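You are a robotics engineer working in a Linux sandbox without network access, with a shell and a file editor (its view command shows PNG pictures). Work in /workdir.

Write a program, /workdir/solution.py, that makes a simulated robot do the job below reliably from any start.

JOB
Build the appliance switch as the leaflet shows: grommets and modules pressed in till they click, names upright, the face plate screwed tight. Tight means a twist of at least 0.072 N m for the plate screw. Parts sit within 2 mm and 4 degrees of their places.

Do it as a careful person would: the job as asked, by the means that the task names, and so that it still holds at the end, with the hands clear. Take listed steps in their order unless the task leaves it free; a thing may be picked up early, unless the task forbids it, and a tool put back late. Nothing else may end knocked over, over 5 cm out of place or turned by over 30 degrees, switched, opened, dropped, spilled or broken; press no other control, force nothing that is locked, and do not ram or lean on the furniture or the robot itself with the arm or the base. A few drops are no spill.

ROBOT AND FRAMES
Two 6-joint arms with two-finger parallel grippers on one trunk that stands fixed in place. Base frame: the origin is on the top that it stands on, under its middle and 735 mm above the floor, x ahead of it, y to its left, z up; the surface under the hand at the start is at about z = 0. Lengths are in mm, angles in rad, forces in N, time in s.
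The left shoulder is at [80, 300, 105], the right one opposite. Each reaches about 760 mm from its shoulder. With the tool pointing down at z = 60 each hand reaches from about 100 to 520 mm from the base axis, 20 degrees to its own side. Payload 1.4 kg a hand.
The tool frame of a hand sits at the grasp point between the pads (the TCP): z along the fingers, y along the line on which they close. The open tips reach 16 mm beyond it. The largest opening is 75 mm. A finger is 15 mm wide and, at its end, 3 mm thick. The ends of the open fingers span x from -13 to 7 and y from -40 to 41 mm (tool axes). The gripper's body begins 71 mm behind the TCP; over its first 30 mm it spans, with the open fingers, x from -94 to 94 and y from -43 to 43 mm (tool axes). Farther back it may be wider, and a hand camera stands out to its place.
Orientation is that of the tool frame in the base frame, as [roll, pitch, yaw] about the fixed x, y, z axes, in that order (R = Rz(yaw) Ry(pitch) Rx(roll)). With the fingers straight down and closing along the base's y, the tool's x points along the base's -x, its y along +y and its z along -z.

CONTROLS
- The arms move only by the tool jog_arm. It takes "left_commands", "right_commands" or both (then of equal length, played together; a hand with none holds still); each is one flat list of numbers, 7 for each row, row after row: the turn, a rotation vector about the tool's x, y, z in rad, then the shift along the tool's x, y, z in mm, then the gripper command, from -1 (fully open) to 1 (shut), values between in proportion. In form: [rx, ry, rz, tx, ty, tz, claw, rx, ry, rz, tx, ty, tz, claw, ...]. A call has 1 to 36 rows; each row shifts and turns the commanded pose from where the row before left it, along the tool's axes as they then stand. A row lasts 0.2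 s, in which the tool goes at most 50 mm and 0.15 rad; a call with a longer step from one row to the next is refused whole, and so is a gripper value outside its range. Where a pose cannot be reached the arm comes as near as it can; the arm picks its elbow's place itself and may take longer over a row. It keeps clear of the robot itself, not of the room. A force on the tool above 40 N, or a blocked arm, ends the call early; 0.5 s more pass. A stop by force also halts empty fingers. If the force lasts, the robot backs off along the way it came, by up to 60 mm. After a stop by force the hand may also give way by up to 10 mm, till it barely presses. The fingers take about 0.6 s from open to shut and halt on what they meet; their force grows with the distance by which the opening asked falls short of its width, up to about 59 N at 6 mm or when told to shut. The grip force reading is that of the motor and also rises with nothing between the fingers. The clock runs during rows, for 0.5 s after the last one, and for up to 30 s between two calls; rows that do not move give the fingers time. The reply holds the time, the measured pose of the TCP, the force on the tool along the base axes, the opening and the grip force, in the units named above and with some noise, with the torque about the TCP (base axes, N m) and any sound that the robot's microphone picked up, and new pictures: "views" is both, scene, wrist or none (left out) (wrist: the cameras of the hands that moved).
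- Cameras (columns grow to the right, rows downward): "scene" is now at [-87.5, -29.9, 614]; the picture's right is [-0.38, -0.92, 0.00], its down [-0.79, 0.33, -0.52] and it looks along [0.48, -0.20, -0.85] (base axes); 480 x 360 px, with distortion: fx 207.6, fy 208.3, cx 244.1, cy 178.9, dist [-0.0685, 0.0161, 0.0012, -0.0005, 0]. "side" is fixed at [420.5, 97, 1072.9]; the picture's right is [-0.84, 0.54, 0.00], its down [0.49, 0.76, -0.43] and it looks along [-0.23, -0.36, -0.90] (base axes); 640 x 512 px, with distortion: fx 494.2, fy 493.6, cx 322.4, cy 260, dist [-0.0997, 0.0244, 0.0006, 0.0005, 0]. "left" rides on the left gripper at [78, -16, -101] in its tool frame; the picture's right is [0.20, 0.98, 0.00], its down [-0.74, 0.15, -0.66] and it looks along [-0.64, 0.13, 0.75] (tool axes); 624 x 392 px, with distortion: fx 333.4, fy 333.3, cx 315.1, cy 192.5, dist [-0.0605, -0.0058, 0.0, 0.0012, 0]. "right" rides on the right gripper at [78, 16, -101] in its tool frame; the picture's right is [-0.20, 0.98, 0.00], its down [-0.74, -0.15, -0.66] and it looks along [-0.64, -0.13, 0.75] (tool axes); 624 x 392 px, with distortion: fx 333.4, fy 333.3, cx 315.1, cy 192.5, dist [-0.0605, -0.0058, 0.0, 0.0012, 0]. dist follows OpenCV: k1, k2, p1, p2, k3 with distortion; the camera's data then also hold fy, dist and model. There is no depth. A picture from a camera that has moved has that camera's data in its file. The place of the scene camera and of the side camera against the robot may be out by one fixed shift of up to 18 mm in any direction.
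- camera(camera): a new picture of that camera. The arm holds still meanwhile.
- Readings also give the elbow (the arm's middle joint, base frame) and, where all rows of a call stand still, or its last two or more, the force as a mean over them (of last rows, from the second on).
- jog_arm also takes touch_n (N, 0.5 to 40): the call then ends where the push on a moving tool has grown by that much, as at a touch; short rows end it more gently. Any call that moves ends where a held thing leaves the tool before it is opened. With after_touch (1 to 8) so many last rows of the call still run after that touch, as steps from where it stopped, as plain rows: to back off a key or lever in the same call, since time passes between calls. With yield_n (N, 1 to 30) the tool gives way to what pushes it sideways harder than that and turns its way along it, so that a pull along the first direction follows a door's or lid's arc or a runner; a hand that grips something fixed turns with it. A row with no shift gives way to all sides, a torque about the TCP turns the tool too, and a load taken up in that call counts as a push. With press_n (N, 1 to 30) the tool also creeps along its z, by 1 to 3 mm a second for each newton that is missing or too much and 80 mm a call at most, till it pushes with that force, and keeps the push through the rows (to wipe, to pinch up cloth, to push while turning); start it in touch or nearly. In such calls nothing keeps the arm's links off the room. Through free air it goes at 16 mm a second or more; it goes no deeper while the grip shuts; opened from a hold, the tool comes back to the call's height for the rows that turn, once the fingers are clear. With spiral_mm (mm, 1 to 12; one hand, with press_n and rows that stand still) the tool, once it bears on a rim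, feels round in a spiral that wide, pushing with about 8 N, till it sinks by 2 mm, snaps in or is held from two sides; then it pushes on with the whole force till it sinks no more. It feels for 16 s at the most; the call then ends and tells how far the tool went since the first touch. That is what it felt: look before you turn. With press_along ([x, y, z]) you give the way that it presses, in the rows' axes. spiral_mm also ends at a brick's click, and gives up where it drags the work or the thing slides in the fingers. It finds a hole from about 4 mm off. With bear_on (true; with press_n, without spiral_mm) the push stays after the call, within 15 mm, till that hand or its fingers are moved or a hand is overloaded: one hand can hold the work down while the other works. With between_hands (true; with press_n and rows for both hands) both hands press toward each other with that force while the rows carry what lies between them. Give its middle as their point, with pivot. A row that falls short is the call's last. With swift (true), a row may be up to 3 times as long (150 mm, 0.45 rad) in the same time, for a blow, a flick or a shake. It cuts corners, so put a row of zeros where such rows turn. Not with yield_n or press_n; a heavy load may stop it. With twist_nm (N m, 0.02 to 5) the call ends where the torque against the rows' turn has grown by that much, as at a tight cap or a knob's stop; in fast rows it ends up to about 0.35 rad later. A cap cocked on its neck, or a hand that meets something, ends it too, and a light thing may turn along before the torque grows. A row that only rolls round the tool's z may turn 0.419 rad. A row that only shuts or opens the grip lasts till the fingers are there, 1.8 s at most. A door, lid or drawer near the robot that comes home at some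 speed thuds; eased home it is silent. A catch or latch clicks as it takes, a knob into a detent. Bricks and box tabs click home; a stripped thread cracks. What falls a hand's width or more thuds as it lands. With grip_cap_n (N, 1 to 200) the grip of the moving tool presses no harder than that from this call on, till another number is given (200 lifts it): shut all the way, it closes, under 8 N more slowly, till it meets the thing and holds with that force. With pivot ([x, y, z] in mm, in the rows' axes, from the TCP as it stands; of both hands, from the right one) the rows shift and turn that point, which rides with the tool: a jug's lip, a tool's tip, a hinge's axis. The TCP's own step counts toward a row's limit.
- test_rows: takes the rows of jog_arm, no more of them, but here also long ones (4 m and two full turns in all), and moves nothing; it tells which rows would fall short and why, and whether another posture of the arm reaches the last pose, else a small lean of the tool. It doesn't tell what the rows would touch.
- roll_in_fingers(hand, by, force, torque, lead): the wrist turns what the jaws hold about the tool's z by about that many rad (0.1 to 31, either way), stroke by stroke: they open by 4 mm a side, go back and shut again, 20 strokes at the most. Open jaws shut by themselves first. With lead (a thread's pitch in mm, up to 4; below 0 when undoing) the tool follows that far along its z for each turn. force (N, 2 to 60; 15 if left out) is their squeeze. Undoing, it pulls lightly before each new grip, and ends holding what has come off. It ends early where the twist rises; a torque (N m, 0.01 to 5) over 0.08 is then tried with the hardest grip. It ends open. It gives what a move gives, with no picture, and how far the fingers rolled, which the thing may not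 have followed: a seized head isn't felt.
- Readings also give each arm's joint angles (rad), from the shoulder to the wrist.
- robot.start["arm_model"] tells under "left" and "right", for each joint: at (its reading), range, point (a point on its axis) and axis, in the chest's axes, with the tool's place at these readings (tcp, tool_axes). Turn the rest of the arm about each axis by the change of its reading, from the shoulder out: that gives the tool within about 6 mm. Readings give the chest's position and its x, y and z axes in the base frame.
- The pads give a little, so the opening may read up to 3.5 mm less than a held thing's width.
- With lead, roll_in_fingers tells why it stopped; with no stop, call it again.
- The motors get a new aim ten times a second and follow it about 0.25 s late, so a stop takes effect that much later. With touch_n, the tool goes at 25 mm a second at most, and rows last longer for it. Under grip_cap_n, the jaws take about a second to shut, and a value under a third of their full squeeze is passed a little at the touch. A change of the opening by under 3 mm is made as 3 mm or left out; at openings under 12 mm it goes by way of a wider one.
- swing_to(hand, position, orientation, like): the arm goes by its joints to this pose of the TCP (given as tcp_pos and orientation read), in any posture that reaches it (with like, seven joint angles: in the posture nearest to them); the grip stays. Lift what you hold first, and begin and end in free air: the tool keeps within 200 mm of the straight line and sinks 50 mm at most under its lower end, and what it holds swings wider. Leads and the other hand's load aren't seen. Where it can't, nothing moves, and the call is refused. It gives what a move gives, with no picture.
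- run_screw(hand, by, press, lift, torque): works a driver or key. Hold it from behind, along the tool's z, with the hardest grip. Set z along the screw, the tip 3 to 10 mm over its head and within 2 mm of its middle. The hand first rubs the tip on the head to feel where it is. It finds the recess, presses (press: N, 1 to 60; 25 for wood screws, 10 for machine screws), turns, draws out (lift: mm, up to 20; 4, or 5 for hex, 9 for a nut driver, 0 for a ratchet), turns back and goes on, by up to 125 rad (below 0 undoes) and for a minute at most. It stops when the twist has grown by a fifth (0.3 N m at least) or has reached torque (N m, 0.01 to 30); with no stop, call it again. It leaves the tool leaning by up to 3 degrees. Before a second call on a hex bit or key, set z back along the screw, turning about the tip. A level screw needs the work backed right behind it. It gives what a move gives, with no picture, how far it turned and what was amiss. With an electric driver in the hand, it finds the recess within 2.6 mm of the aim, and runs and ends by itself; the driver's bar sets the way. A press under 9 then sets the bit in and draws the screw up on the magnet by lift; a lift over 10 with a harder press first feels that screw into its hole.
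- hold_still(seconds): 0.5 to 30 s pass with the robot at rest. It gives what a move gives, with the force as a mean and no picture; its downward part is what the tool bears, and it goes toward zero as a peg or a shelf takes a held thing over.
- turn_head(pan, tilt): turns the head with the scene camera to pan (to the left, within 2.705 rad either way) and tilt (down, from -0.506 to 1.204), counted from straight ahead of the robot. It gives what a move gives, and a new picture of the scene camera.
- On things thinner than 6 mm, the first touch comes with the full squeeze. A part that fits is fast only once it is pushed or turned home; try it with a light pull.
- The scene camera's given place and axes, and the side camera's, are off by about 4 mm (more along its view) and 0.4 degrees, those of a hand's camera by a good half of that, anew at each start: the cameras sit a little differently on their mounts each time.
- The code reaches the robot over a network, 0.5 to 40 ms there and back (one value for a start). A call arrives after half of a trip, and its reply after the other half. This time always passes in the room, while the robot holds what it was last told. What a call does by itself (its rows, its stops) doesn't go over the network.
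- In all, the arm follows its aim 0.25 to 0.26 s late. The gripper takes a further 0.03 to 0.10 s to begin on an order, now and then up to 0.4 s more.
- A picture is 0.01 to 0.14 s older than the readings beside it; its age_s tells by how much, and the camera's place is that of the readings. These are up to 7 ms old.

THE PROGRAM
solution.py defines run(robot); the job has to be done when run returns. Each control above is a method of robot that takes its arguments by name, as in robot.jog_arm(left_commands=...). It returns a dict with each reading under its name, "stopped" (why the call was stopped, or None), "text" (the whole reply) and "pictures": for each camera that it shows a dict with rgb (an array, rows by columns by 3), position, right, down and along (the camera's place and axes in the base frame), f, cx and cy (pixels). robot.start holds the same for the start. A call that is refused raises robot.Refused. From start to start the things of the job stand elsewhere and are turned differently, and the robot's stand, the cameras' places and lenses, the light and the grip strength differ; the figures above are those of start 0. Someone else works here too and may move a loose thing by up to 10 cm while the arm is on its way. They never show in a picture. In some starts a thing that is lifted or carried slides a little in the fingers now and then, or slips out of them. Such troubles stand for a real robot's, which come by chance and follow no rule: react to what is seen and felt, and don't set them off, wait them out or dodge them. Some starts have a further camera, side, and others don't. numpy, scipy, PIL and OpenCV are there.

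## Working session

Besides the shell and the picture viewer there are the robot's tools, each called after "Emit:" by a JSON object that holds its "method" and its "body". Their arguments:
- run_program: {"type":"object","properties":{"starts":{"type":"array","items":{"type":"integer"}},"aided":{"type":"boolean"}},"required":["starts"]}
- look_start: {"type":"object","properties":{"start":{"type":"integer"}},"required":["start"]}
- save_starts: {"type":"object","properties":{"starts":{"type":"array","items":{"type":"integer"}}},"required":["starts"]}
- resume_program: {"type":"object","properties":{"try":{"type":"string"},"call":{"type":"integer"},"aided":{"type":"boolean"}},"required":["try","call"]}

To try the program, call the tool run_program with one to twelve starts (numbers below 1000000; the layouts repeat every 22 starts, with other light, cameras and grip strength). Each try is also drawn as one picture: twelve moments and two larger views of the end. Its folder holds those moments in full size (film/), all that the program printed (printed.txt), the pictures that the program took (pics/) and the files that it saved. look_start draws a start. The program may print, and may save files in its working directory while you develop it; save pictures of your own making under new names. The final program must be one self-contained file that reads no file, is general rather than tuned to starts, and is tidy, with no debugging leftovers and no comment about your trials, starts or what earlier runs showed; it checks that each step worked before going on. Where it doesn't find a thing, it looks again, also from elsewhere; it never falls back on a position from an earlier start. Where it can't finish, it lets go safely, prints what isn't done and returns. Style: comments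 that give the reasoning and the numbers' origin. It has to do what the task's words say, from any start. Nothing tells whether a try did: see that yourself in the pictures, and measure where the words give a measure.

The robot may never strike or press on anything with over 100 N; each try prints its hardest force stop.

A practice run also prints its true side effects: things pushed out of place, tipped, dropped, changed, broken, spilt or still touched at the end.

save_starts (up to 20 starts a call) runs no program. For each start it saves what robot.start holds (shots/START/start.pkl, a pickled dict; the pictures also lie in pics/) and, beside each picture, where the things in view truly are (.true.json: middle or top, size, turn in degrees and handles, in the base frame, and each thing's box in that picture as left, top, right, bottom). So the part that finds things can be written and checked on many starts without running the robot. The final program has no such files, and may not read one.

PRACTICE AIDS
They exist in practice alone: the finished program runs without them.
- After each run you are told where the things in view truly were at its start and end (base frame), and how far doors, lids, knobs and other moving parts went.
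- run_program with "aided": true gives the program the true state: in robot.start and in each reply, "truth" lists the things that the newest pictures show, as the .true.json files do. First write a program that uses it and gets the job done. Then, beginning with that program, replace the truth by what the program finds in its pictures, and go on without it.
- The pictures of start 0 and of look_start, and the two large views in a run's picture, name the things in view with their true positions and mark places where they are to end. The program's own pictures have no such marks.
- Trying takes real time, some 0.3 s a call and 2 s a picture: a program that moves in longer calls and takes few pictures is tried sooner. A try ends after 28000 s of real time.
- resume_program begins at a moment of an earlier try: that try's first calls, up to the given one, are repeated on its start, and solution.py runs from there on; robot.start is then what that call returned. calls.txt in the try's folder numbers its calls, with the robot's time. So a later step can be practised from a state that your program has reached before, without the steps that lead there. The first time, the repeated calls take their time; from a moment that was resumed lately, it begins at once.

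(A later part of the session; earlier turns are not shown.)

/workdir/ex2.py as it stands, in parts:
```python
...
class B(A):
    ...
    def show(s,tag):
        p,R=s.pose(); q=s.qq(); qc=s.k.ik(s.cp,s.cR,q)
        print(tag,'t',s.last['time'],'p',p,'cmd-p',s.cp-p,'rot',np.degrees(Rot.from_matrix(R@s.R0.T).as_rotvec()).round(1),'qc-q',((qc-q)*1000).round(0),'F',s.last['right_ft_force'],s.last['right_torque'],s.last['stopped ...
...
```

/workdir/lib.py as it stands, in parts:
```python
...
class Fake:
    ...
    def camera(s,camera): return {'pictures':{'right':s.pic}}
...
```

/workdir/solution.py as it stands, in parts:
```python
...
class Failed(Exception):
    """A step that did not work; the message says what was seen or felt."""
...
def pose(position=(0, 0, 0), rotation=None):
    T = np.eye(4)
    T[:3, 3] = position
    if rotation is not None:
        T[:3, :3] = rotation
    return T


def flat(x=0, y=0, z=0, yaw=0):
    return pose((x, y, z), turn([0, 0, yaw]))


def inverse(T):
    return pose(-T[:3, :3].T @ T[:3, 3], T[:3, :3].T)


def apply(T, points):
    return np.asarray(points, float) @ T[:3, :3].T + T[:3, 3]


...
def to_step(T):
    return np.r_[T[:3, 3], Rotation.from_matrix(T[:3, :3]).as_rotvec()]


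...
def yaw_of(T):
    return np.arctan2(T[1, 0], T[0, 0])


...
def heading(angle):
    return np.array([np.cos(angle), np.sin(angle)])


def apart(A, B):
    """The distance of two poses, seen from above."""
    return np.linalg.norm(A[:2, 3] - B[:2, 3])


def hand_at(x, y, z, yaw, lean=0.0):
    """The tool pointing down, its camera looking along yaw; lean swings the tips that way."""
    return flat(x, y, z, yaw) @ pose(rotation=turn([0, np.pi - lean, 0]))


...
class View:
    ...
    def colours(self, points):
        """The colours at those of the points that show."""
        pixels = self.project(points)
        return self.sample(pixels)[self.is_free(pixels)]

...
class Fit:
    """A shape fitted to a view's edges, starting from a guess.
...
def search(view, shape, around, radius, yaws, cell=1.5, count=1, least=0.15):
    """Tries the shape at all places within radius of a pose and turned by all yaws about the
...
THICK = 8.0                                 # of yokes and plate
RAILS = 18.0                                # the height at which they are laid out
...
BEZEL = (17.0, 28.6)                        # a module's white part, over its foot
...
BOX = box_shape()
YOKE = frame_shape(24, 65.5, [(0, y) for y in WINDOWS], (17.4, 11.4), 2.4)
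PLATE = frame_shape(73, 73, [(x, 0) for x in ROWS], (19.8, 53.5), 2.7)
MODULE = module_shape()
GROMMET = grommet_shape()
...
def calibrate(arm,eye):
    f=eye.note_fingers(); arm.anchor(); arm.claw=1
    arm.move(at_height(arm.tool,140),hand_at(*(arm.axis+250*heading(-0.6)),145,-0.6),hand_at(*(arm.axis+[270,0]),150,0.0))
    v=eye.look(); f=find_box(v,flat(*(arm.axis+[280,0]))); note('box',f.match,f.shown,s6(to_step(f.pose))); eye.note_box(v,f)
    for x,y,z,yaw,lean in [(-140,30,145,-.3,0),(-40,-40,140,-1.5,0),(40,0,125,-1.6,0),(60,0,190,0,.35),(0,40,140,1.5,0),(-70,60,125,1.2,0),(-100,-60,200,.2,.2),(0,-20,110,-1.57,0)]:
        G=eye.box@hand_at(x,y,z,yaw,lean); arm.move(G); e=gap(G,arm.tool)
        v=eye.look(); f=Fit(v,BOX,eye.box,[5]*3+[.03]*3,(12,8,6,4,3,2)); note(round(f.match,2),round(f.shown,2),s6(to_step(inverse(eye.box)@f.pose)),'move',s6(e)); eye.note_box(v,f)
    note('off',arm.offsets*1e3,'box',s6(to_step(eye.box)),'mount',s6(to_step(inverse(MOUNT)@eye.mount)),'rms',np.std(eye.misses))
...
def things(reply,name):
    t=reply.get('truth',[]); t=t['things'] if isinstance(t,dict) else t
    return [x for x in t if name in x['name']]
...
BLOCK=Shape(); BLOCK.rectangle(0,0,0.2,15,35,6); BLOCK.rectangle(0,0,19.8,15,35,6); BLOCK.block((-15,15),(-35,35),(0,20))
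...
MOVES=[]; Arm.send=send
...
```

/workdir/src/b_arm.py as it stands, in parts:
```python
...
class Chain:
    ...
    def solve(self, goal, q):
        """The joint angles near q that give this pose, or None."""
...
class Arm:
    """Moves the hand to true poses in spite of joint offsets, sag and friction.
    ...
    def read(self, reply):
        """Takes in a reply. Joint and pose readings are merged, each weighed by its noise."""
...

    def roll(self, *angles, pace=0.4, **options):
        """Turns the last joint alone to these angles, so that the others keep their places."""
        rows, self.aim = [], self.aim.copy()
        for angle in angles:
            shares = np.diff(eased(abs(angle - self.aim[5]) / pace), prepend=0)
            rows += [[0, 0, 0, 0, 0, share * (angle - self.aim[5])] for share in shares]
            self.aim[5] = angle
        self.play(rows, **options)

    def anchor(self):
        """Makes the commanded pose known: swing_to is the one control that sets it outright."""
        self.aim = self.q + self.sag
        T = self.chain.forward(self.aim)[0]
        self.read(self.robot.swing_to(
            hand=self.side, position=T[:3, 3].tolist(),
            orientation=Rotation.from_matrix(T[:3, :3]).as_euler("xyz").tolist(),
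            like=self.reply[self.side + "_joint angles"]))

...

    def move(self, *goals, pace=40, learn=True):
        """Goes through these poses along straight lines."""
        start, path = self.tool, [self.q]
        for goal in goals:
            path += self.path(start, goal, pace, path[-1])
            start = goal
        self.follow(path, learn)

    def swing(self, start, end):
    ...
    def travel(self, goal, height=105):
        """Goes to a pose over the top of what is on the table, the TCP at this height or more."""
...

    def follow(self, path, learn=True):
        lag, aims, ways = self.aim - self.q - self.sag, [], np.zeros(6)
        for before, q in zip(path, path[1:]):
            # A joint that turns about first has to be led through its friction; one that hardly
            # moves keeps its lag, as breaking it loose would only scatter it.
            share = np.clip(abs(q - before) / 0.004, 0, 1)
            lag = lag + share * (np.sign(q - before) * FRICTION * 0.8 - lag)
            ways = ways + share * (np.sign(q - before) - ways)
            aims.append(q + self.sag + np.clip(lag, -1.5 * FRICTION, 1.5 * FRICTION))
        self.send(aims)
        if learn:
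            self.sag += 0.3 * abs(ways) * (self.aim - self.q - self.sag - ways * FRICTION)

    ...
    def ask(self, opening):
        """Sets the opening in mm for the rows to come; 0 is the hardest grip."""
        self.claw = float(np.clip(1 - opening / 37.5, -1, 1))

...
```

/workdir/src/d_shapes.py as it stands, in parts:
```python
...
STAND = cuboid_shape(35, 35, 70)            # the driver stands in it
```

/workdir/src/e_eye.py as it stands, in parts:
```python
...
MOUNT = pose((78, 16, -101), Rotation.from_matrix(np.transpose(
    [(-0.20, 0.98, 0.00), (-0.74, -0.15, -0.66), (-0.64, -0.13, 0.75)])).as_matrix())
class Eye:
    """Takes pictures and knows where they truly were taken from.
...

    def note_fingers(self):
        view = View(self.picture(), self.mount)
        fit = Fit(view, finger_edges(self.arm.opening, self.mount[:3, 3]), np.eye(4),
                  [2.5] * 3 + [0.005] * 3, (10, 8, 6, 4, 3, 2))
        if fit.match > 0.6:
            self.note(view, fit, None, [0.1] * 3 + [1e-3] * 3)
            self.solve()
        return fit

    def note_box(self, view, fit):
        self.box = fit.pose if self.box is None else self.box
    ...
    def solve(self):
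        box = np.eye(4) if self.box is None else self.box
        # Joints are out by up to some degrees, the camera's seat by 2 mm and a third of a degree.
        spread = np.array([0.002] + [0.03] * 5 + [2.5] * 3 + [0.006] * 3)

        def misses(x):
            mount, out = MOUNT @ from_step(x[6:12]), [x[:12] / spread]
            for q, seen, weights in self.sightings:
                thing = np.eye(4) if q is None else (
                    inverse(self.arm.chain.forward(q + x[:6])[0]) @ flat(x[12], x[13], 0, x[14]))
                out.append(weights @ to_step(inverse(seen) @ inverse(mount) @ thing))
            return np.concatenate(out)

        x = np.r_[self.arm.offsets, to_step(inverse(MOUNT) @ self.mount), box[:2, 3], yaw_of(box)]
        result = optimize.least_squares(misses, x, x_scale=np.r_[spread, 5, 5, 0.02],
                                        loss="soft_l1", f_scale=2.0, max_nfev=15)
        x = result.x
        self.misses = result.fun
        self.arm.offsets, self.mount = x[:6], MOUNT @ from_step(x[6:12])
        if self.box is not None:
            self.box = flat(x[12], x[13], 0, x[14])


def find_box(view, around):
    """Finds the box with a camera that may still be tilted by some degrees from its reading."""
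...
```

```bash
cd /workdir; python3 - <<'E'
s=open('src/b_arm.py').read()
s=s.replace(s[s.index('    def roll(self'):s.index('    def anchor(self')],'')
s=s.replace('''    def move(self, *goals, pace=40, learn=True):''','''    def move(self, *goals, pace=40, learn=True, **options):''')
s=s.replace('''        self.follow(path, learn)
''','''        self.follow(path, learn, **options)
''')
s=s.replace('''    def follow(self, path, learn=True):''','''    def follow(self, path, learn=True, **options):
        """Plays a path of joint angles. In touch with things, learn is to be off."""''')
s=s.replace('''        self.send(aims)
        if learn:''','''        self.send(aims, **options)
        if learn:''')
open('src/b_arm.py','w').write(s)

s=open('src/e_eye.py').read()
s=s.replace('''        result = optimize.least_squares(misses, x, x_scale=np.r_[spread, 5, 5, 0.02],
                                        loss="soft_l1", f_scale=2.0, max_nfev=15)
        x = result.x
        self.misses = result.fun
''','''        x = optimize.least_squares(misses, x, x_scale=np.r_[spread, 5, 5, 0.02],
                                   loss="soft_l1", f_scale=2.0, max_nfev=15).x
''')
s=s.replace('''    def note_fingers(self):''','''    def calibrate(self):
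        arm = self.arm
        self.note_fingers()
        arm.ask(0)                                  # shut fingers hide least
        self.seek_box()
        # From three sides and at several heights and leans, so that every joint takes new angles.
        for place in ((-140, 30, 145, -0.3), (-40, -40, 140, -1.5), (40, 0, 125, -1.6), (0, 40, 140, 1.5),
                      (-70, 60, 125, 1.2), (-100, -60, 200, 0.2, 0.2), (0, -20, 110, -1.57)):
            arm.travel(self.box @ hand_at(*place))
            view = self.look()
            fit = Fit(view, BOX, self.box, [5] * 3 + [0.03] * 3, (12, 8, 6, 4, 3, 2))
            if fit.match > 0.6:
                self.note_box(view, fit)
        if len(self.sightings) < 6:
            raise Failed("the box does not show well enough to calibrate by")

    def seek_box(self):
        """Looks for the box from one place after another, first straight ahead of the arm."""
        for bearing, reach in itertools.product((0, -0.4, 0.4, -0.8, 0.8), (270, 190)):
            self.arm.travel(hand_at(*(self.arm.axis + reach * heading(bearing)), 150, bearing), 130)
            view = self.look()
            fit = find_box(view, flat(*(self.arm.axis + (reach + 10) * heading(bearing))))
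            if fit:
                return self.note_box(view, fit)
        raise Failed("the box is not to be found")

    def note_fingers(self):''')
s=s.replace('''            self.solve()
        return fit

    def note_box''','''            self.solve()

    def note_box''')
open('src/e_eye.py','w').write(s)
E
cat > src/f_table.py <<'E'


# ---------------------------------------------------------------------------------------------
# What lies where
# ---------------------------------------------------------------------------------------------

class Kind:
    """A kind of loose thing.

    turns tells in how many ways about z it looks alike, lies at which heights it may lie. A part
    is gripped across its x, where it is width wide, with the fingertips tips over its underside.
    """

    def __init__(self, name, shape, size, turns, lies=(0.0,), width=None, tips=None, clicks=False):
        self.name, self.shape, self.size, self.turns, self.lies = name, shape, np.array(size), turns, lies
        self.width, self.tips, self.clicks = width, tips, clicks
        # Turns and places are tried in steps that move the outline by about 2 mm.
        radius = np.hypot(*self.size[:2]) / 2
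        self.cell = 1.5 if radius < 20 else 2.0 if radius < 50 else 3.0
        self.yaws = np.arange(0, 2 * np.pi / turns, 2.2 * self.cell / radius) if turns < ROUND else [0.0]

    def fit(self, view, T, front=None):
        """Fits the shape, taking it to lie about as it does at T."""
        return Fit(view, self.shape, T, [4, 4, 1.5, 0.01, 0.01, 0.15 if self.turns < ROUND else 0.01],
                   (6, 4, 3, 2), front)


ROUND = 12          # turns of a round thing: it is gripped from one of so many sides
GROMMETS = Kind("grommet", GROMMET, (26, 26, 16), ROUND, width=26, tips=9.0, clicks=True)
YOKES = Kind("yoke", YOKE, (48, 131, THICK), 2, (RAILS, 0.0), width=48, tips=-3.5)
MODULES = Kind("module", MODULE, (38.1, 24.6, 33.5), 1, width=38.1, tips=21.0, clicks=True)
PLATES = Kind("face plate", PLATE, (146, 146, THICK), 2, (RAILS, 0.0), width=24.4, tips=-1.5)
BLOCKS = Kind("screw block", BLOCK, (30, 70, 20), 2)
STANDS = Kind("driver's stand", STAND, (70, 70, 70), 4)

SURE = 0.74         # true fits have over 0.78 of their points on edges, false ones up to 0.72

# The rockers' colours as shares of the bezel's white, in the leaflet's order.
COLOURS = {"oven": (0.75, 0.15, 0.15), "hob": (1.0, 0.5, 0.15), "hood": (0.55, 0.55, 0.55),
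           "tap": (1.0, 0.85, 0.15), "fridge": (0.15, 0.3, 0.7), "freezer": (0.15, 0.15, 0.15),
           "dishes": (0.15, 0.5, 0.25), "wine": (0.45, 0.2, 0.6)}


def rocker_colour(view, T):
    """The rocker's colour as a share of the bezel's white, or None where they don't show."""
    high = BEZEL[1]
    rocker = view.colours(apply(T, [(x, y, high + 1.5) for x in (-11, -9, -7) for y in (-5, 0, 5)]))
    bezel = view.colours(apply(T, [(x, y, high) for x in (-16.5, 17) for y in range(-9, 10, 3)]))
    if len(rocker) < 5 or len(bezel) < 5:
        return None
    return np.median(rocker, 0) / np.percentile(bezel, 75, axis=0)


class Thing:
    def __init__(self, kind):
        self.kind, self.pose, self.distance, self.colours = kind, None, np.inf, []

    def block(self):
        return self.pose @ pose((0, 0, self.kind.size[2] / 2)), self.kind.size / 2

    def note(self, view, T):
        """Takes in a sighting; the nearest one counts."""
        distance = np.linalg.norm(view.camera[:3, 3] - T[:3, 3])
        if distance < self.distance + 30:
            self.pose, self.distance = flat(*T[:3, 3], yaw_of(T)), distance
        colour = rocker_colour(view, T) if self.kind is MODULES else None
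        if colour is not None:
            self.colours.append(colour)

    def colour(self):
        """Gloss only ever lightens a colour, so the darkest sighting is the truest."""
        return min(self.colours, key=np.sum)


class Table:
    """The loose things as the hand camera last saw them."""

    def __init__(self, eye):
        self.eye, self.arm, self.things = eye, eye.arm, []

    def all(self, kind):
        return [thing for thing in self.things if thing.kind is kind]

    def scan(self, view, kinds):
        """Enters the things of these kinds that show in the near part of a view."""
        ahead = apply(view.camera, (0, -30, 250))
        for kind in kinds:
            for height in kind.lies:
                count = 3 if kind.size.max() > 50 else 10
                for _, T in search(view, kind.shape, flat(*ahead[:2], height), 190, kind.yaws, kind.cell, count):
                    self.enter(view, kind, T)

    def enter(self, view, kind, T):
        """Enters a thing if it does lie at about T, and gives it."""
        fit = kind.fit(view, T)
        if kind is MODULES and fit.match > 0.5:
            # The outline is the same either way round, but the rocker is darker than the name.
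            def merit(fit):
                colour = rocker_colour(view, fit.pose)
                return fit.match - (0.5 if colour is None else colour.min())
            fit = max(fit, kind.fit(view, fit.pose @ flat(yaw=np.pi)), key=merit)
        on_board = abs(apply(inverse(self.eye.box), fit.pose[:3, 3])[:2]).max() < 95
        if fit.match < SURE or fit.shown < 0.55 or on_board:
            return None
        thing = next((thing for thing in self.all(kind) if apart(thing.pose, fit.pose) < 15), Thing(kind))
        thing.note(view, fit.pose)
        if thing not in self.things and (kind is not MODULES or thing.colours):
            self.things.append(thing)
        return thing

    def survey(self):
        """Looks over the three places where things are laid out, given in the box's frame."""
        small = (GROMMETS, MODULES)
        for place, kinds in (((-130, -70, 110, -1.57), small), ((-150, -190, 110, -1.57), small),
                             ((-130, -290, 110, -1.4), small), ((-30, -280, 105, -1.4), small),
                             ((-20, -250, 105, -0.3, 0.2), (*small, BLOCKS, STANDS)),
                             ((10, -160, 105, -0.7, 0.1), (*small, BLOCKS, STANDS)),
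                             ((-130, 160, 110, 1.57), (YOKES, PLATES)), ((0, 160, 110, 1.45), (YOKES, PLATES))):
            self.arm.travel(self.eye.box @ hand_at(*place))
            self.scan(self.eye.look(), kinds)
E
cat > dev.py <<'E'


# ---- development wrapper
import pickle,time,traceback,builtins,sys,os
np.set_printoptions(suppress=True,precision=2,linewidth=200)
LOG=[];VIEWS=[];MOVES=[]
class Rec:
    def __init__(s,r): s._r=r; s.start=r.start; s.Refused=r.Refused; s.n=0; s.npic={}
    def __getattr__(s,name):
        f=getattr(s._r,name)
        def call(**kw):
            s.n+=1; rep=f(**kw)
            for k in rep.get('pictures',{}): s.npic[k]=s.npic.get(k,0)+1
            LOG.append((name,{k:v for k,v in kw.items() if 'commands' not in k},{k:v for k,v in rep.items() if k not in('pictures','text')})); return rep
        return call
_look=Eye.look
def look(s,*a,**k):
    v=_look(s,*a,**k); v.n=len(VIEWS)
    VIEWS.append(dict(side=s.arm.side,call=s.arm.robot.n,k=s.arm.robot.npic[s.arm.side],camera=v.camera,tool=s.arm.tool,q=s.arm.q,opening=s.arm.opening,box=s.box)); return v
Eye.look=look
_send=Arm.send
def send(s,aims,**k):
    q0=s.q; a0=s.aim
    try: _send(s,aims,**k)
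    finally: MOVES.append((s.robot.n,q0,a0,s.aim,s.q,s.sag.copy(),len(aims)))
Arm.send=send
def s6(d): return (np.asarray(d)*[1,1,1,1e3,1e3,1e3]).round(1)
T0=time.time()
def note(*a):
    t=next((r['time'] for n,k,r in LOG[::-1] if 'time' in r),0)
    NOTES.write(f'[{len(LOG)} v{len(VIEWS)-1} {t:.0f}s] '+' '.join(f'{x:.2f}' if isinstance(x,float) else str(x) for x in a)+'\n'); NOTES.flush()
_run=run
def run(robot):
    global NOTES
    NOTES=open('notes.txt','w')
    try: _run(Rec(robot))
    except Exception: print(traceback.format_exc()[-1500:]); note(traceback.format_exc())
    finally: pickle.dump(dict(log=LOG,views=VIEWS,moves=MOVES,real=(T0,time.time()),start={k:v for k,v in robot.start.items() if k!='pictures'}),open('log.pkl','wb'))
E
cat > ex10.py <<'E'
def run(robot):
    arm=Arm(robot,'right'); eye=Eye(arm); arm.anchor(); eye.calibrate()
    note('off',arm.offsets*1e3,'box',s6(to_step(eye.box)),'mount',s6(to_step(inverse(MOUNT)@eye.mount)),len(eye.sightings))
    t=Table(eye); t.survey()
    for x in t.things: note(x.kind.name,x.pose[:3,3],np.degrees(yaw_of(x.pose)),x.distance,[c.round(2).tolist() for c in x.colours])
    pickle.dump([(x.kind.name,x.pose,x.colours) for x in t.things],open('things.pkl','wb'))
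    arm.travel(eye.box@hand_at(40,0,150,0,.6)); eye.look()
    arm.travel(eye.box@hand_at(-10,-90,105,0,.45)); eye.look()
E
cat src/*.py ex10.py dev.py > solution.py; python3 -c "import ast;ast.parse(open('/workdir/solution.py').read())"
```

```text
(no output)
```

Emit:
{"method": "run_program", "body": {"starts": [0,1,2,3,4,5,6,7,8,9,10]}}

```text
start 0: the program ran to its end; ended at 72 s after 39 calls; force stops 0; side effects: none; picture: runs/023_start0/film.png
truly, at the start (base frame, mm): grid yoke middle [147.0, -56.0, 22.0], turned -100.0 degrees; grid yoke middle [224.0, -70.0, 22.0], turned -100.0 degrees; face plate middle [349.0, -92.0, 22.0], turned -100.0 degrees; cable grommet middle [335.0, -464.0, 8.0], turned -77.0 degrees; cable grommet middle [274.0, -518.0, 8.0], turned -63.0 degrees; oven switch module middle [326.0, -525.0, 17.0], turned -88.0 degrees; hob switch module middle [182.0, -574.0, 17.0], turned -104.0 degrees; hood switch module middle [322.0, -610.0, 17.0], turned -99.0 degrees; boiling tap switch module middle [181.0, -350.0, 17.0], turned -89.0 degrees; fridge switch module middle [234.0, -668.0, 17.0], turned -106.0 degrees; freezer switch module middle [253.0, -584.0, 17.0], turned -104.0 degrees; dishwasher switch module middle [178.0, -419.0, 17.0], turned -100.0 degrees; wine cooler switch module middle [255.0, -462.0, 17.0], turned -103.0 degrees; leg socket middle [356.0, 243.0, 28.0], turned -90.0 degrees; levelling foot middle [465.0, 243.0, 21.0], turned -90.0 degrees; socket block middle [310.0, 243.0, 9.0], turned -90.0 degrees
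truly, at the end (base frame, mm): grid yoke middle [147.0, -56.0, 22.0], turned -100.0 degrees; grid yoke middle [224.0, -70.0, 22.0], turned -100.0 degrees; face plate middle [349.0, -92.0, 22.0], turned -100.0 degrees; cable grommet middle [335.0, -464.0, 8.0], turned -77.0 degrees; cable grommet middle [274.0, -518.0, 8.0], turned -63.0 degrees; oven switch module middle [326.0, -525.0, 17.0], turned -88.0 degrees; hob switch module middle [182.0, -574.0, 17.0], turned -104.0 degrees; hood switch module middle [322.0, -610.0, 17.0], turned -99.0 degrees; boiling tap switch module middle [181.0, -350.0, 17.0], turned -89.0 degrees; fridge switch module middle [234.0, -668.0, 17.0], turned -106.0 degrees; freezer switch module middle [253.0, -584.0, 17.0], turned -104.0 degrees; dishwasher switch module middle [178.0, -419.0, 17.0], turned -100.0 degrees; wine cooler switch module middle [255.0, -462.0, 17.0], turned -103.0 degrees; plate screw middle [481.0, -446.0, 21.0], turned -94.0 degrees; plate screw middle [478.0, -485.0, 21.0], turned -94.0 degrees; leg socket middle [356.0, 243.0, 28.0], turned -90.0 degrees
truly, parts that move: way bar (green end pushed in: it drives in; red: o slides from -5 (shut) to 5 (open) mm: 5 at the start, 5 to 5 on the way, 5 at the end

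start 1: the program ran to its end; ended at 72 s after 39 calls; force stops 0; side effects: none; picture: runs/023_start1/film.png
truly, at the start (base frame, mm): grid yoke middle [234.0, -94.0, 22.0], turned -91.0 degrees; grid yoke middle [312.0, -96.0, 22.0], turned -91.0 degrees; face plate middle [439.0, -99.0, 22.0], turned -91.0 degrees; cable grommet middle [363.0, -447.0, 8.0], turned -115.0 degrees; cable grommet middle [390.0, -538.0, 8.0], turned -60.0 degrees; oven switch module middle [304.0, -522.0, 17.0], turned -82.0 degrees; hob switch module middle [170.0, -509.0, 17.0], turned -85.0 degrees; hood switch module middle [340.0, -665.0, 17.0], turned -89.0 degrees; boiling tap switch module middle [193.0, -451.0, 17.0], turned -56.0 degrees; fridge switch module middle [112.0, -559.0, 17.0], turned -108.0 degrees; freezer switch module middle [325.0, -614.0, 17.0], turned -70.0 degrees; dishwasher switch module middle [243.0, -533.0, 17.0], turned -92.0 degrees; wine cooler switch module middle [272.0, -456.0, 17.0], turned -85.0 degrees; leg socket middle [356.0, 243.0, 28.0], turned -90.0 degrees; levelling foot middle [465.0, 243.0, 21.0], turned -90.0 degrees; socket block middle [310.0, 243.0, 9.0], turned -90.0 degrees
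truly, at the end (base frame, mm): grid yoke middle [234.0, -94.0, 22.0], turned -91.0 degrees; grid yoke middle [312.0, -96.0, 22.0], turned -91.0 degrees; face plate middle [439.0, -99.0, 22.0], turned -91.0 degrees; cable grommet middle [363.0, -447.0, 8.0], turned -115.0 degrees; cable grommet middle [390.0, -538.0, 8.0], turned -60.0 degrees; oven switch module middle [304.0, -522.0, 17.0], turned -82.0 degrees; hob switch module middle [170.0, -509.0, 17.0], turned -85.0 degrees; hood switch module middle [340.0, -665.0, 17.0], turned -89.0 degrees; boiling tap switch module middle [193.0, -451.0, 17.0], turned -56.0 degrees; fridge switch module middle [112.0, -559.0, 17.0], turned -108.0 degrees; freezer switch module middle [325.0, -614.0, 17.0], turned -70.0 degrees; dishwasher switch module middle [243.0, -533.0, 17.0], turned -92.0 degrees; wine cooler switch module middle [272.0, -456.0, 17.0], turned -85.0 degrees; plate screw middle [452.0, -483.0, 21.0], turned -94.0 degrees; plate screw middle [449.0, -523.0, 21.0], turned -94.0 degrees; leg socket middle [356.0, 243.0, 28.0], turned -90.0 degrees

start 2: the program ran to its end; ended at 70 s after 39 calls; force stops 0; side effects: none; picture: runs/023_start2/film.png
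truly, at the start (base frame, mm): grid yoke middle [231.0, -61.0, 22.0], turned -95.0 degrees; grid yoke middle [309.0, -68.0, 22.0], turned -95.0 degrees; face plate middle [435.0, -80.0, 22.0], turned -95.0 degrees; cable grommet middle [355.0, -454.0, 8.0], turned -118.0 degrees; cable grommet middle [367.0, -529.0, 8.0], turned -89.0 degrees; oven switch module middle [299.0, -499.0, 17.0], turned -99.0 degrees; hob switch module middle [178.0, -482.0, 17.0], turned -104.0 degrees; hood switch module middle [368.0, -639.0, 17.0], turned -69.0 degrees; boiling tap switch module middle [192.0, -431.0, 17.0], turned -118.0 degrees; fridge switch module middle [193.0, -596.0, 17.0], turned -104.0 degrees; freezer switch module middle [259.0, -594.0, 17.0], turned -90.0 degrees; dishwasher switch module middle [237.0, -515.0, 17.0], turned -95.0 degrees; wine cooler switch module middle [297.0, -453.0, 17.0], turned -85.0 degrees; leg socket middle [356.0, 243.0, 28.0], turned -90.0 degrees; levelling foot middle [465.0, 243.0, 21.0], turned -90.0 degrees; socket block middle [310.0, 243.0, 9.0], turned -90.0 degrees
truly, at the end (base frame, mm): grid yoke middle [231.0, -61.0, 22.0], turned -95.0 degrees; grid yoke middle [309.0, -68.0, 22.0], turned -95.0 degrees; face plate middle [435.0, -80.0, 22.0], turned -95.0 degrees; cable grommet middle [355.0, -454.0, 8.0], turned -118.0 degrees; cable grommet middle [367.0, -529.0, 8.0], turned -89.0 degrees; oven switch module middle [299.0, -499.0, 17.0], turned -99.0 degrees; hob switch module middle [178.0, -482.0, 17.0], turned -104.0 degrees; hood switch module middle [368.0, -639.0, 17.0], turned -69.0 degrees; boiling tap switch module middle [192.0, -431.0, 17.0], turned -118.0 degrees; fridge switch module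 middle [193.0, -596.0, 17.0], turned -104.0 degrees; freezer switch module middle [259.0, -594.0, 17.0], turned -90.0 degrees; dishwasher switch module middle [237.0, -515.0, 17.0], turned -95.0 degrees; wine cooler switch module middle [297.0, -453.0, 17.0], turned -85.0 degrees; plate screw middle [483.0, -452.0, 21.0], turned -83.0 degrees; plate screw middle [488.0, -492.0, 21.0], turned -83.0 degrees; leg socket middle [356.0, 243.0, 28.0], turned -90.0 degrees

start 3: the program ran to its end; ended at 70 s after 39 calls; force stops 0; side effects: none; picture: runs/023_start3/film.png
truly, at the start (base frame, mm): grid yoke middle [191.0, -59.0, 22.0], turned -93.0 degrees; grid yoke middle [269.0, -62.0, 22.0], turned -93.0 degrees; face plate middle [396.0, -68.0, 22.0], turned -93.0 degrees; cable grommet middle [372.0, -468.0, 8.0], turned -104.0 degrees; cable grommet middle [320.0, -558.0, 8.0], turned -120.0 degrees; oven switch module middle [313.0, -498.0, 17.0], turned -99.0 degrees; hob switch module middle [175.0, -574.0, 17.0], turned -96.0 degrees; hood switch module middle [390.0, -597.0, 17.0], turned -104.0 degrees; boiling tap switch module middle [196.0, -400.0, 17.0], turned -58.0 degrees; fridge switch module middle [254.0, -661.0, 17.0], turned -87.0 degrees; freezer switch module middle [204.0, -453.0, 17.0], turned -106.0 degrees; dishwasher switch module middle [172.0, -513.0, 17.0], turned -125.0 degrees; wine cooler switch module middle [318.0, -447.0, 17.0], turned -78.0 degrees; leg socket middle [356.0, 243.0, 28.0], turned -90.0 degrees; levelling foot middle [465.0, 243.0, 21.0], turned -90.0 degrees; socket block middle [310.0, 243.0, 9.0], turned -90.0 degrees
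truly, at the end (base frame, mm): grid yoke middle [191.0, -59.0, 22.0], turned -93.0 degrees; grid yoke middle [269.0, -62.0, 22.0], turned -93.0 degrees; face plate middle [396.0, -68.0, 22.0], turned -93.0 degrees; cable grommet middle [372.0, -468.0, 8.0], turned -104.0 degrees; cable grommet middle [320.0, -558.0, 8.0], turned -120.0 degrees; oven switch module middle [313.0, -498.0, 17.0], turned -99.0 degrees; hob switch module middle [175.0, -574.0, 17.0], turned -96.0 degrees; hood switch module middle [390.0, -597.0, 17.0], turned -104.0 degrees; boiling tap switch module middle [196.0, -400.0, 17.0], turned -58.0 degrees; fridge switch module middle [254.0, -661.0, 17.0], turned -87.0 degrees; freezer switch module middle [204.0, -453.0, 17.0], turned -106.0 degrees; dishwasher switch module middle [172.0, -513.0, 17.0], turned -125.0 degrees; wine cooler switch module middle [318.0, -447.0, 17.0], turned -78.0 degrees; plate screw middle [451.0, -476.0, 21.0], turned -98.0 degrees; plate screw middle [445.0, -516.0, 21.0], turned -98.0 degrees; leg socket middle [356.0, 243.0, 28.0], turned -90.0 degrees

start 4: the program ran to its end; ended at 71 s after 39 calls; force stops 0; side effects: none; picture: runs/023_start4/film.png
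truly, at the start (base frame, mm): grid yoke middle [157.0, -119.0, 22.0], turned -82.0 degrees; grid yoke middle [234.0, -109.0, 22.0], turned -82.0 degrees; face plate middle [360.0, -91.0, 22.0], turned -82.0 degrees; cable grommet middle [390.0, -454.0, 8.0], turned -69.0 degrees; cable grommet middle [379.0, -519.0, 8.0], turned -90.0 degrees; oven switch module middle [329.0, -518.0, 17.0], turned -103.0 degrees; hob switch module middle [154.0, -497.0, 17.0], turned -74.0 degrees; hood switch module middle [398.0, -641.0, 17.0], turned -88.0 degrees; boiling tap switch module middle [189.0, -418.0, 17.0], turned -124.0 degrees; fridge switch module middle [242.0, -577.0, 17.0], turned -85.0 degrees; freezer switch module middle [358.0, -586.0, 17.0], turned -66.0 degrees; dishwasher switch module middle [250.0, -451.0, 17.0], turned -87.0 degrees; wine cooler switch module middle [322.0, -449.0, 17.0], turned -100.0 degrees; leg socket middle [356.0, 243.0, 28.0], turned -90.0 degrees; levelling foot middle [465.0, 243.0, 21.0], turned -90.0 degrees; socket block middle [310.0, 243.0, 9.0], turned -90.0 degrees
truly, at the end (base frame, mm): grid yoke middle [157.0, -119.0, 22.0], turned -82.0 degrees; grid yoke middle [234.0, -109.0, 22.0], turned -82.0 degrees; face plate middle [360.0, -91.0, 22.0], turned -82.0 degrees; cable grommet middle [390.0, -454.0, 8.0], turned -69.0 degrees; cable grommet middle [379.0, -519.0, 8.0], turned -90.0 degrees; oven switch module middle [329.0, -518.0, 17.0], turned -103.0 degrees; hob switch module middle [154.0, -497.0, 17.0], turned -74.0 degrees; hood switch module middle [398.0, -641.0, 17.0], turned -88.0 degrees; boiling tap switch module middle [189.0, -418.0, 17.0], turned -124.0 degrees; fridge switch module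 middle [242.0, -577.0, 17.0], turned -85.0 degrees; freezer switch module middle [358.0, -586.0, 17.0], turned -66.0 degrees; dishwasher switch module middle [250.0, -451.0, 17.0], turned -87.0 degrees; wine cooler switch module middle [322.0, -449.0, 17.0], turned -100.0 degrees; plate screw middle [458.0, -457.0, 21.0], turned -79.0 degrees; plate screw middle [466.0, -496.0, 21.0], turned -79.0 degrees; leg socket middle [356.0, 243.0, 28.0], turned -90.0 degrees

start 5: the program ran to its end; ended at 73 s after 39 calls; force stops 0; side effects: none; picture: runs/023_start5/film.png
truly, at the start (base frame, mm): grid yoke middle [165.0, -57.0, 22.0], turned -98.0 degrees; grid yoke middle [242.0, -69.0, 22.0], turned -98.0 degrees; face plate middle [368.0, -87.0, 22.0], turned -98.0 degrees; cable grommet middle [353.0, -442.0, 8.0], turned -98.0 degrees; cable grommet middle [398.0, -478.0, 8.0], turned -100.0 degrees; oven switch module middle [339.0, -499.0, 17.0], turned -96.0 degrees; hob switch module middle [142.0, -494.0, 17.0], turned -90.0 degrees; hood switch module middle [360.0, -675.0, 17.0], turned -99.0 degrees; boiling tap switch module middle [169.0, -426.0, 17.0], turned -109.0 degrees; fridge switch module middle [302.0, -640.0, 17.0], turned -98.0 degrees; freezer switch module middle [317.0, -578.0, 17.0], turned -75.0 degrees; dishwasher switch module middle [252.0, -548.0, 17.0], turned -69.0 degrees; wine cooler switch module middle [293.0, -448.0, 17.0], turned -78.0 degrees; leg socket middle [356.0, 243.0, 28.0], turned -90.0 degrees; levelling foot middle [465.0, 243.0, 21.0], turned -90.0 degrees; socket block middle [310.0, 243.0, 9.0], turned -90.0 degrees
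truly, at the end (base frame, mm): grid yoke middle [165.0, -57.0, 22.0], turned -98.0 degrees; grid yoke middle [242.0, -69.0, 22.0], turned -98.0 degrees; face plate middle [368.0, -87.0, 22.0], turned -98.0 degrees; cable grommet middle [353.0, -442.0, 8.0], turned -98.0 degrees; cable grommet middle [398.0, -478.0, 8.0], turned -100.0 degrees; oven switch module middle [339.0, -499.0, 17.0], turned -96.0 degrees; hob switch module middle [142.0, -494.0, 17.0], turned -90.0 degrees; hood switch module middle [360.0, -675.0, 17.0], turned -99.0 degrees; boiling tap switch module middle [169.0, -426.0, 17.0], turned -109.0 degrees; fridge switch module middle [302.0, -640.0, 17.0], turned -98.0 degrees; freezer switch module middle [317.0, -578.0, 17.0], turned -75.0 degrees; dishwasher switch module middle [252.0, -548.0, 17.0], turned -69.0 degrees; wine cooler switch module middle [293.0, -448.0, 17.0], turned -78.0 degrees; plate screw middle [454.0, -455.0, 21.0], turned -101.0 degrees; plate screw middle [446.0, -495.0, 21.0], turned -101.0 degrees; leg socket middle [356.0, 243.0, 28.0], turned -90.0 degrees

start 6: the program ran to its end; ended at 71 s after 39 calls; force stops 0; side effects: none; picture: runs/023_start6/film.png
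truly, at the start (base frame, mm): grid yoke middle [171.0, -64.0, 22.0], turned -93.0 degrees; grid yoke middle [249.0, -69.0, 22.0], turned -93.0 degrees; face plate middle [375.0, -76.0, 22.0], turned -93.0 degrees; cable grommet middle [402.0, -461.0, 8.0], turned -79.0 degrees; cable grommet middle [384.0, -511.0, 8.0], turned -84.0 degrees; oven switch module middle [386.0, -557.0, 17.0], turned -97.0 degrees; hob switch module middle [121.0, -514.0, 17.0], turned -119.0 degrees; hood switch module middle [211.0, -569.0, 17.0], turned -60.0 degrees; boiling tap switch module middle [163.0, -352.0, 17.0], turned -59.0 degrees; fridge switch module middle [153.0, -590.0, 17.0], turned -91.0 degrees; freezer switch module middle [319.0, -599.0, 17.0], turned -96.0 degrees; dishwasher switch module middle [304.0, -505.0, 17.0], turned -109.0 degrees; wine cooler switch module middle [327.0, -456.0, 17.0], turned -103.0 degrees; leg socket middle [356.0, 243.0, 28.0], turned -90.0 degrees; levelling foot middle [465.0, 243.0, 21.0], turned -90.0 degrees; socket block middle [310.0, 243.0, 9.0], turned -90.0 degrees
truly, at the end (base frame, mm): grid yoke middle [171.0, -64.0, 22.0], turned -93.0 degrees; grid yoke middle [249.0, -69.0, 22.0], turned -93.0 degrees; face plate middle [375.0, -76.0, 22.0], turned -93.0 degrees; cable grommet middle [402.0, -461.0, 8.0], turned -79.0 degrees; cable grommet middle [384.0, -511.0, 8.0], turned -84.0 degrees; oven switch module middle [386.0, -557.0, 17.0], turned -97.0 degrees; hob switch module middle [121.0, -514.0, 17.0], turned -119.0 degrees; boiling tap switch module middle [163.0, -352.0, 17.0], turned -59.0 degrees; freezer switch module middle [319.0, -599.0, 17.0], turned -96.0 degrees; dishwasher switch module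 middle [304.0, -505.0, 17.0], turned -109.0 degrees; wine cooler switch module middle [327.0, -456.0, 17.0], turned -103.0 degrees; plate screw middle [480.0, -448.0, 21.0], turned -104.0 degrees; plate screw middle [470.0, -486.0, 21.0], turned -104.0 degrees; leg socket middle [356.0, 243.0, 28.0], turned -90.0 degrees; levelling foot middle [465.0, 243.0, 21.0], turned -90.0 degrees; switch back box middle [355.0, -295.0, 31.0], turned -90.0 degrees
truly, parts that move: way bar (green end pushed in: it drives in; red: o slides from -5 (shut) to 5 (open) mm: 5 at the start, 5 to 5 on the way, 5 at the end

start 7: the program ran to its end; ended at 75 s after 39 calls; force stops 0; side effects: none; picture: runs/023_start7/film.png
truly, at the start (base frame, mm): grid yoke middle [178.0, -97.0, 22.0], turned -87.0 degrees; grid yoke middle [255.0, -92.0, 22.0], turned -87.0 degrees; face plate middle [382.0, -85.0, 22.0], turned -87.0 degrees; cable grommet middle [398.0, -461.0, 8.0], turned -95.0 degrees; cable grommet middle [390.0, -513.0, 8.0], turned -90.0 degrees; oven switch module middle [341.0, -517.0, 17.0], turned -95.0 degrees; hob switch module middle [213.0, -575.0, 17.0], turned -91.0 degrees; hood switch module middle [378.0, -608.0, 17.0], turned -68.0 degrees; boiling tap switch module middle [186.0, -368.0, 17.0], turned -83.0 degrees; fridge switch module middle [272.0, -643.0, 17.0], turned -129.0 degrees; freezer switch module middle [312.0, -590.0, 17.0], turned -95.0 degrees; dishwasher switch module middle [185.0, -501.0, 17.0], turned -100.0 degrees; wine cooler switch module middle [293.0, -457.0, 17.0], turned -73.0 degrees; leg socket middle [356.0, 243.0, 28.0], turned -90.0 degrees; levelling foot middle [465.0, 243.0,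 21.0], turned -90.0 degrees; socket block middle [310.0, 243.0, 9.0], turned -90.0 degrees
truly, at the end (base frame, mm): grid yoke middle [178.0, -97.0, 22.0], turned -87.0 degrees; grid yoke middle [255.0, -92.0, 22.0], turned -87.0 degrees; face plate middle [382.0, -85.0, 22.0], turned -87.0 degrees; cable grommet middle [398.0, -461.0, 8.0], turned -95.0 degrees; cable grommet middle [390.0, -513.0, 8.0], turned -90.0 degrees; oven switch module middle [341.0, -517.0, 17.0], turned -95.0 degrees; hob switch module middle [213.0, -575.0, 17.0], turned -91.0 degrees; hood switch module middle [378.0, -608.0, 17.0], turned -68.0 degrees; boiling tap switch module middle [186.0, -368.0, 17.0], turned -83.0 degrees; fridge switch module middle [272.0, -643.0, 17.0], turned -129.0 degrees; freezer switch module middle [312.0, -590.0, 17.0], turned -95.0 degrees; dishwasher switch module middle [185.0, -501.0, 17.0], turned -100.0 degrees; wine cooler switch module middle [293.0, -457.0, 17.0], turned -73.0 degrees; plate screw middle [460.0, -466.0, 21.0], turned -99.0 degrees; plate screw middle [454.0, -506.0, 21.0], turned -99.0 degrees; leg socket middle [356.0, 243.0, 28.0], turned -90.0 degrees

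start 8: the program ran to its end; ended at 71 s after 39 calls; force stops 0; side effects: none; picture: runs/023_start8/film.png
truly, at the start (base frame, mm): grid yoke middle [214.0, -59.0, 22.0], turned -98.0 degrees; grid yoke middle [291.0, -69.0, 22.0], turned -98.0 degrees; face plate middle [417.0, -86.0, 22.0], turned -98.0 degrees; cable grommet middle [408.0, -469.0, 8.0], turned -92.0 degrees; cable grommet middle [408.0, -520.0, 8.0], turned -114.0 degrees; oven switch module middle [342.0, -519.0, 17.0], turned -84.0 degrees; hob switch module middle [252.0, -569.0, 17.0], turned -63.0 degrees; hood switch module middle [353.0, -667.0, 17.0], turned -121.0 degrees; boiling tap switch module middle [159.0, -365.0, 17.0], turned -84.0 degrees; fridge switch module middle [143.0, -602.0, 17.0], turned -75.0 degrees; freezer switch module middle [399.0, -580.0, 17.0], turned -96.0 degrees; dishwasher switch module middle [179.0, -505.0, 17.0], turned -68.0 degrees; wine cooler switch module middle [297.0, -466.0, 17.0], turned -111.0 degrees; plate screw middle [475.0, -546.0, 21.0], turned -72.0 degrees; leg socket middle [356.0, 243.0, 28.0], turned -90.0 degrees; levelling foot middle [465.0, 243.0, 21.0], turned -90.0 degrees
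truly, at the end (base frame, mm): grid yoke middle [214.0, -59.0, 22.0], turned -98.0 degrees; grid yoke middle [291.0, -69.0, 22.0], turned -98.0 degrees; face plate middle [417.0, -86.0, 22.0], turned -98.0 degrees; cable grommet middle [408.0, -469.0, 8.0], turned -92.0 degrees; cable grommet middle [408.0, -520.0, 8.0], turned -114.0 degrees; oven switch module middle [342.0, -519.0, 17.0], turned -84.0 degrees; hob switch module middle [252.0, -569.0, 17.0], turned -63.0 degrees; hood switch module middle [353.0, -667.0, 17.0], turned -121.0 degrees; boiling tap switch module middle [159.0, -365.0, 17.0], turned -84.0 degrees; fridge switch module middle [143.0, -602.0, 17.0], turned -75.0 degrees; freezer switch module middle [399.0, -580.0, 17.0], turned -96.0 degrees; dishwasher switch module middle [179.0, -505.0, 17.0], turned -68.0 degrees; wine cooler switch module middle [297.0, -466.0, 17.0], turned -111.0 degrees; plate screw middle [462.0, -508.0, 21.0], turned -72.0 degrees; plate screw middle [475.0, -546.0, 21.0], turned -72.0 degrees; leg socket middle [356.0, 243.0, 28.0], turned -90.0 degrees

start 9: the program ran to its end; ended at 73 s after 39 calls; force stops 0; side effects: none; picture: runs/023_start9/film.png
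truly, at the start (base frame, mm): grid yoke middle [187.0, -91.0, 22.0], turned -85.0 degrees; grid yoke middle [265.0, -85.0, 22.0], turned -85.0 degrees; face plate middle [392.0, -75.0, 22.0], turned -85.0 degrees; cable grommet middle [398.0, -441.0, 8.0], turned -86.0 degrees; cable grommet middle [385.0, -495.0, 8.0], turned -86.0 degrees; oven switch module middle [328.0, -517.0, 17.0], turned -104.0 degrees; hob switch module middle [182.0, -582.0, 17.0], turned -113.0 degrees; hood switch module middle [306.0, -639.0, 17.0], turned -106.0 degrees; boiling tap switch module middle [141.0, -389.0, 17.0], turned -84.0 degrees; fridge switch module middle [225.0, -637.0, 17.0], turned -122.0 degrees; freezer switch module middle [295.0, -584.0, 17.0], turned -61.0 degrees; dishwasher switch module middle [176.0, -463.0, 17.0], turned -112.0 degrees; wine cooler switch module middle [278.0, -462.0, 17.0], turned -85.0 degrees; plate screw middle [453.0, -461.0, 21.0], turned -86.0 degrees; plate screw middle [456.0, -501.0, 21.0], turned -86.0 degrees; leg socket middle [356.0, 243.0, 28.0], turned -90.0 degrees
truly, at the end (base frame, mm): grid yoke middle [187.0, -91.0, 22.0], turned -85.0 degrees; grid yoke middle [265.0, -85.0, 22.0], turned -85.0 degrees; face plate middle [392.0, -75.0, 22.0], turned -85.0 degrees; cable grommet middle [398.0, -441.0, 8.0], turned -86.0 degrees; cable grommet middle [385.0, -495.0, 8.0], turned -86.0 degrees; oven switch module middle [328.0, -517.0, 17.0], turned -104.0 degrees; hob switch module middle [182.0, -582.0, 17.0], turned -113.0 degrees; hood switch module middle [306.0, -639.0, 17.0], turned -106.0 degrees; boiling tap switch module middle [141.0, -389.0, 17.0], turned -84.0 degrees; fridge switch module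 middle [225.0, -637.0, 17.0], turned -122.0 degrees; freezer switch module middle [295.0, -584.0, 17.0], turned -61.0 degrees; dishwasher switch module middle [176.0, -463.0, 17.0], turned -112.0 degrees; wine cooler switch module middle [278.0, -462.0, 17.0], turned -85.0 degrees; plate screw middle [453.0, -461.0, 21.0], turned -86.0 degrees; plate screw middle [456.0, -501.0, 21.0], turned -86.0 degrees; leg socket middle [356.0, 243.0, 28.0], turned -90.0 degrees
truly, parts that move: way bar (green end pushed in: it drives in; red: o slides from -5 (shut) to 5 (open) mm: 5 at the start, 5 to 5 on the way, 5 at the end

start 10: the program ran to its end; ended at 71 s after 39 calls; force stops 0; side effects: none; picture: runs/023_start10/film.png
truly, at the start (base frame, mm): grid yoke middle [169.0, -83.0, 22.0], turned -87.0 degrees; grid yoke middle [247.0, -79.0, 22.0], turned -87.0 degrees; face plate middle [374.0, -73.0, 22.0], turned -87.0 degrees; cable grommet middle [388.0, -456.0, 8.0], turned -105.0 degrees; cable grommet middle [389.0, -528.0, 8.0], turned -102.0 degrees; oven switch module middle [298.0, -515.0, 17.0], turned -58.0 degrees; hob switch module middle [169.0, -540.0, 17.0], turned -110.0 degrees; hood switch module middle [338.0, -675.0, 17.0], turned -103.0 degrees; boiling tap switch module middle [185.0, -420.0, 17.0], turned -109.0 degrees; fridge switch module middle [237.0, -579.0, 17.0], turned -121.0 degrees; freezer switch module middle [357.0, -604.0, 17.0], turned -73.0 degrees; dishwasher switch module middle [227.0, -484.0, 17.0], turned -88.0 degrees; wine cooler switch module middle [306.0, -442.0, 17.0], turned -89.0 degrees; leg socket middle [356.0, 243.0, 28.0], turned -90.0 degrees; levelling foot middle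 [465.0, 243.0, 21.0], turned -90.0 degrees; socket block middle [310.0, 243.0, 9.0], turned -90.0 degrees
truly, at the end (base frame, mm): grid yoke middle [169.0, -83.0, 22.0], turned -87.0 degrees; grid yoke middle [247.0, -79.0, 22.0], turned -87.0 degrees; face plate middle [374.0, -73.0, 22.0], turned -87.0 degrees; cable grommet middle [388.0, -456.0, 8.0], turned -105.0 degrees; cable grommet middle [389.0, -528.0, 8.0], turned -102.0 degrees; oven switch module middle [298.0, -515.0, 17.0], turned -58.0 degrees; hob switch module middle [169.0, -540.0, 17.0], turned -110.0 degrees; hood switch module middle [338.0, -675.0, 17.0], turned -103.0 degrees; boiling tap switch module middle [185.0, -420.0, 17.0], turned -109.0 degrees; fridge switch module middle [237.0, -579.0, 17.0], turned -121.0 degrees; freezer switch module middle [357.0, -604.0, 17.0], turned -73.0 degrees; dishwasher switch module middle [227.0, -484.0, 17.0], turned -88.0 degrees; wine cooler switch module middle [306.0, -442.0, 17.0], turned -89.0 degrees; plate screw middle [461.0, -449.0, 21.0], turned -81.0 degrees; plate screw middle [467.0, -489.0, 21.0], turned -81.0 degrees; leg socket middle [356.0, 243.0, 28.0], turned -90.0 degrees
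```

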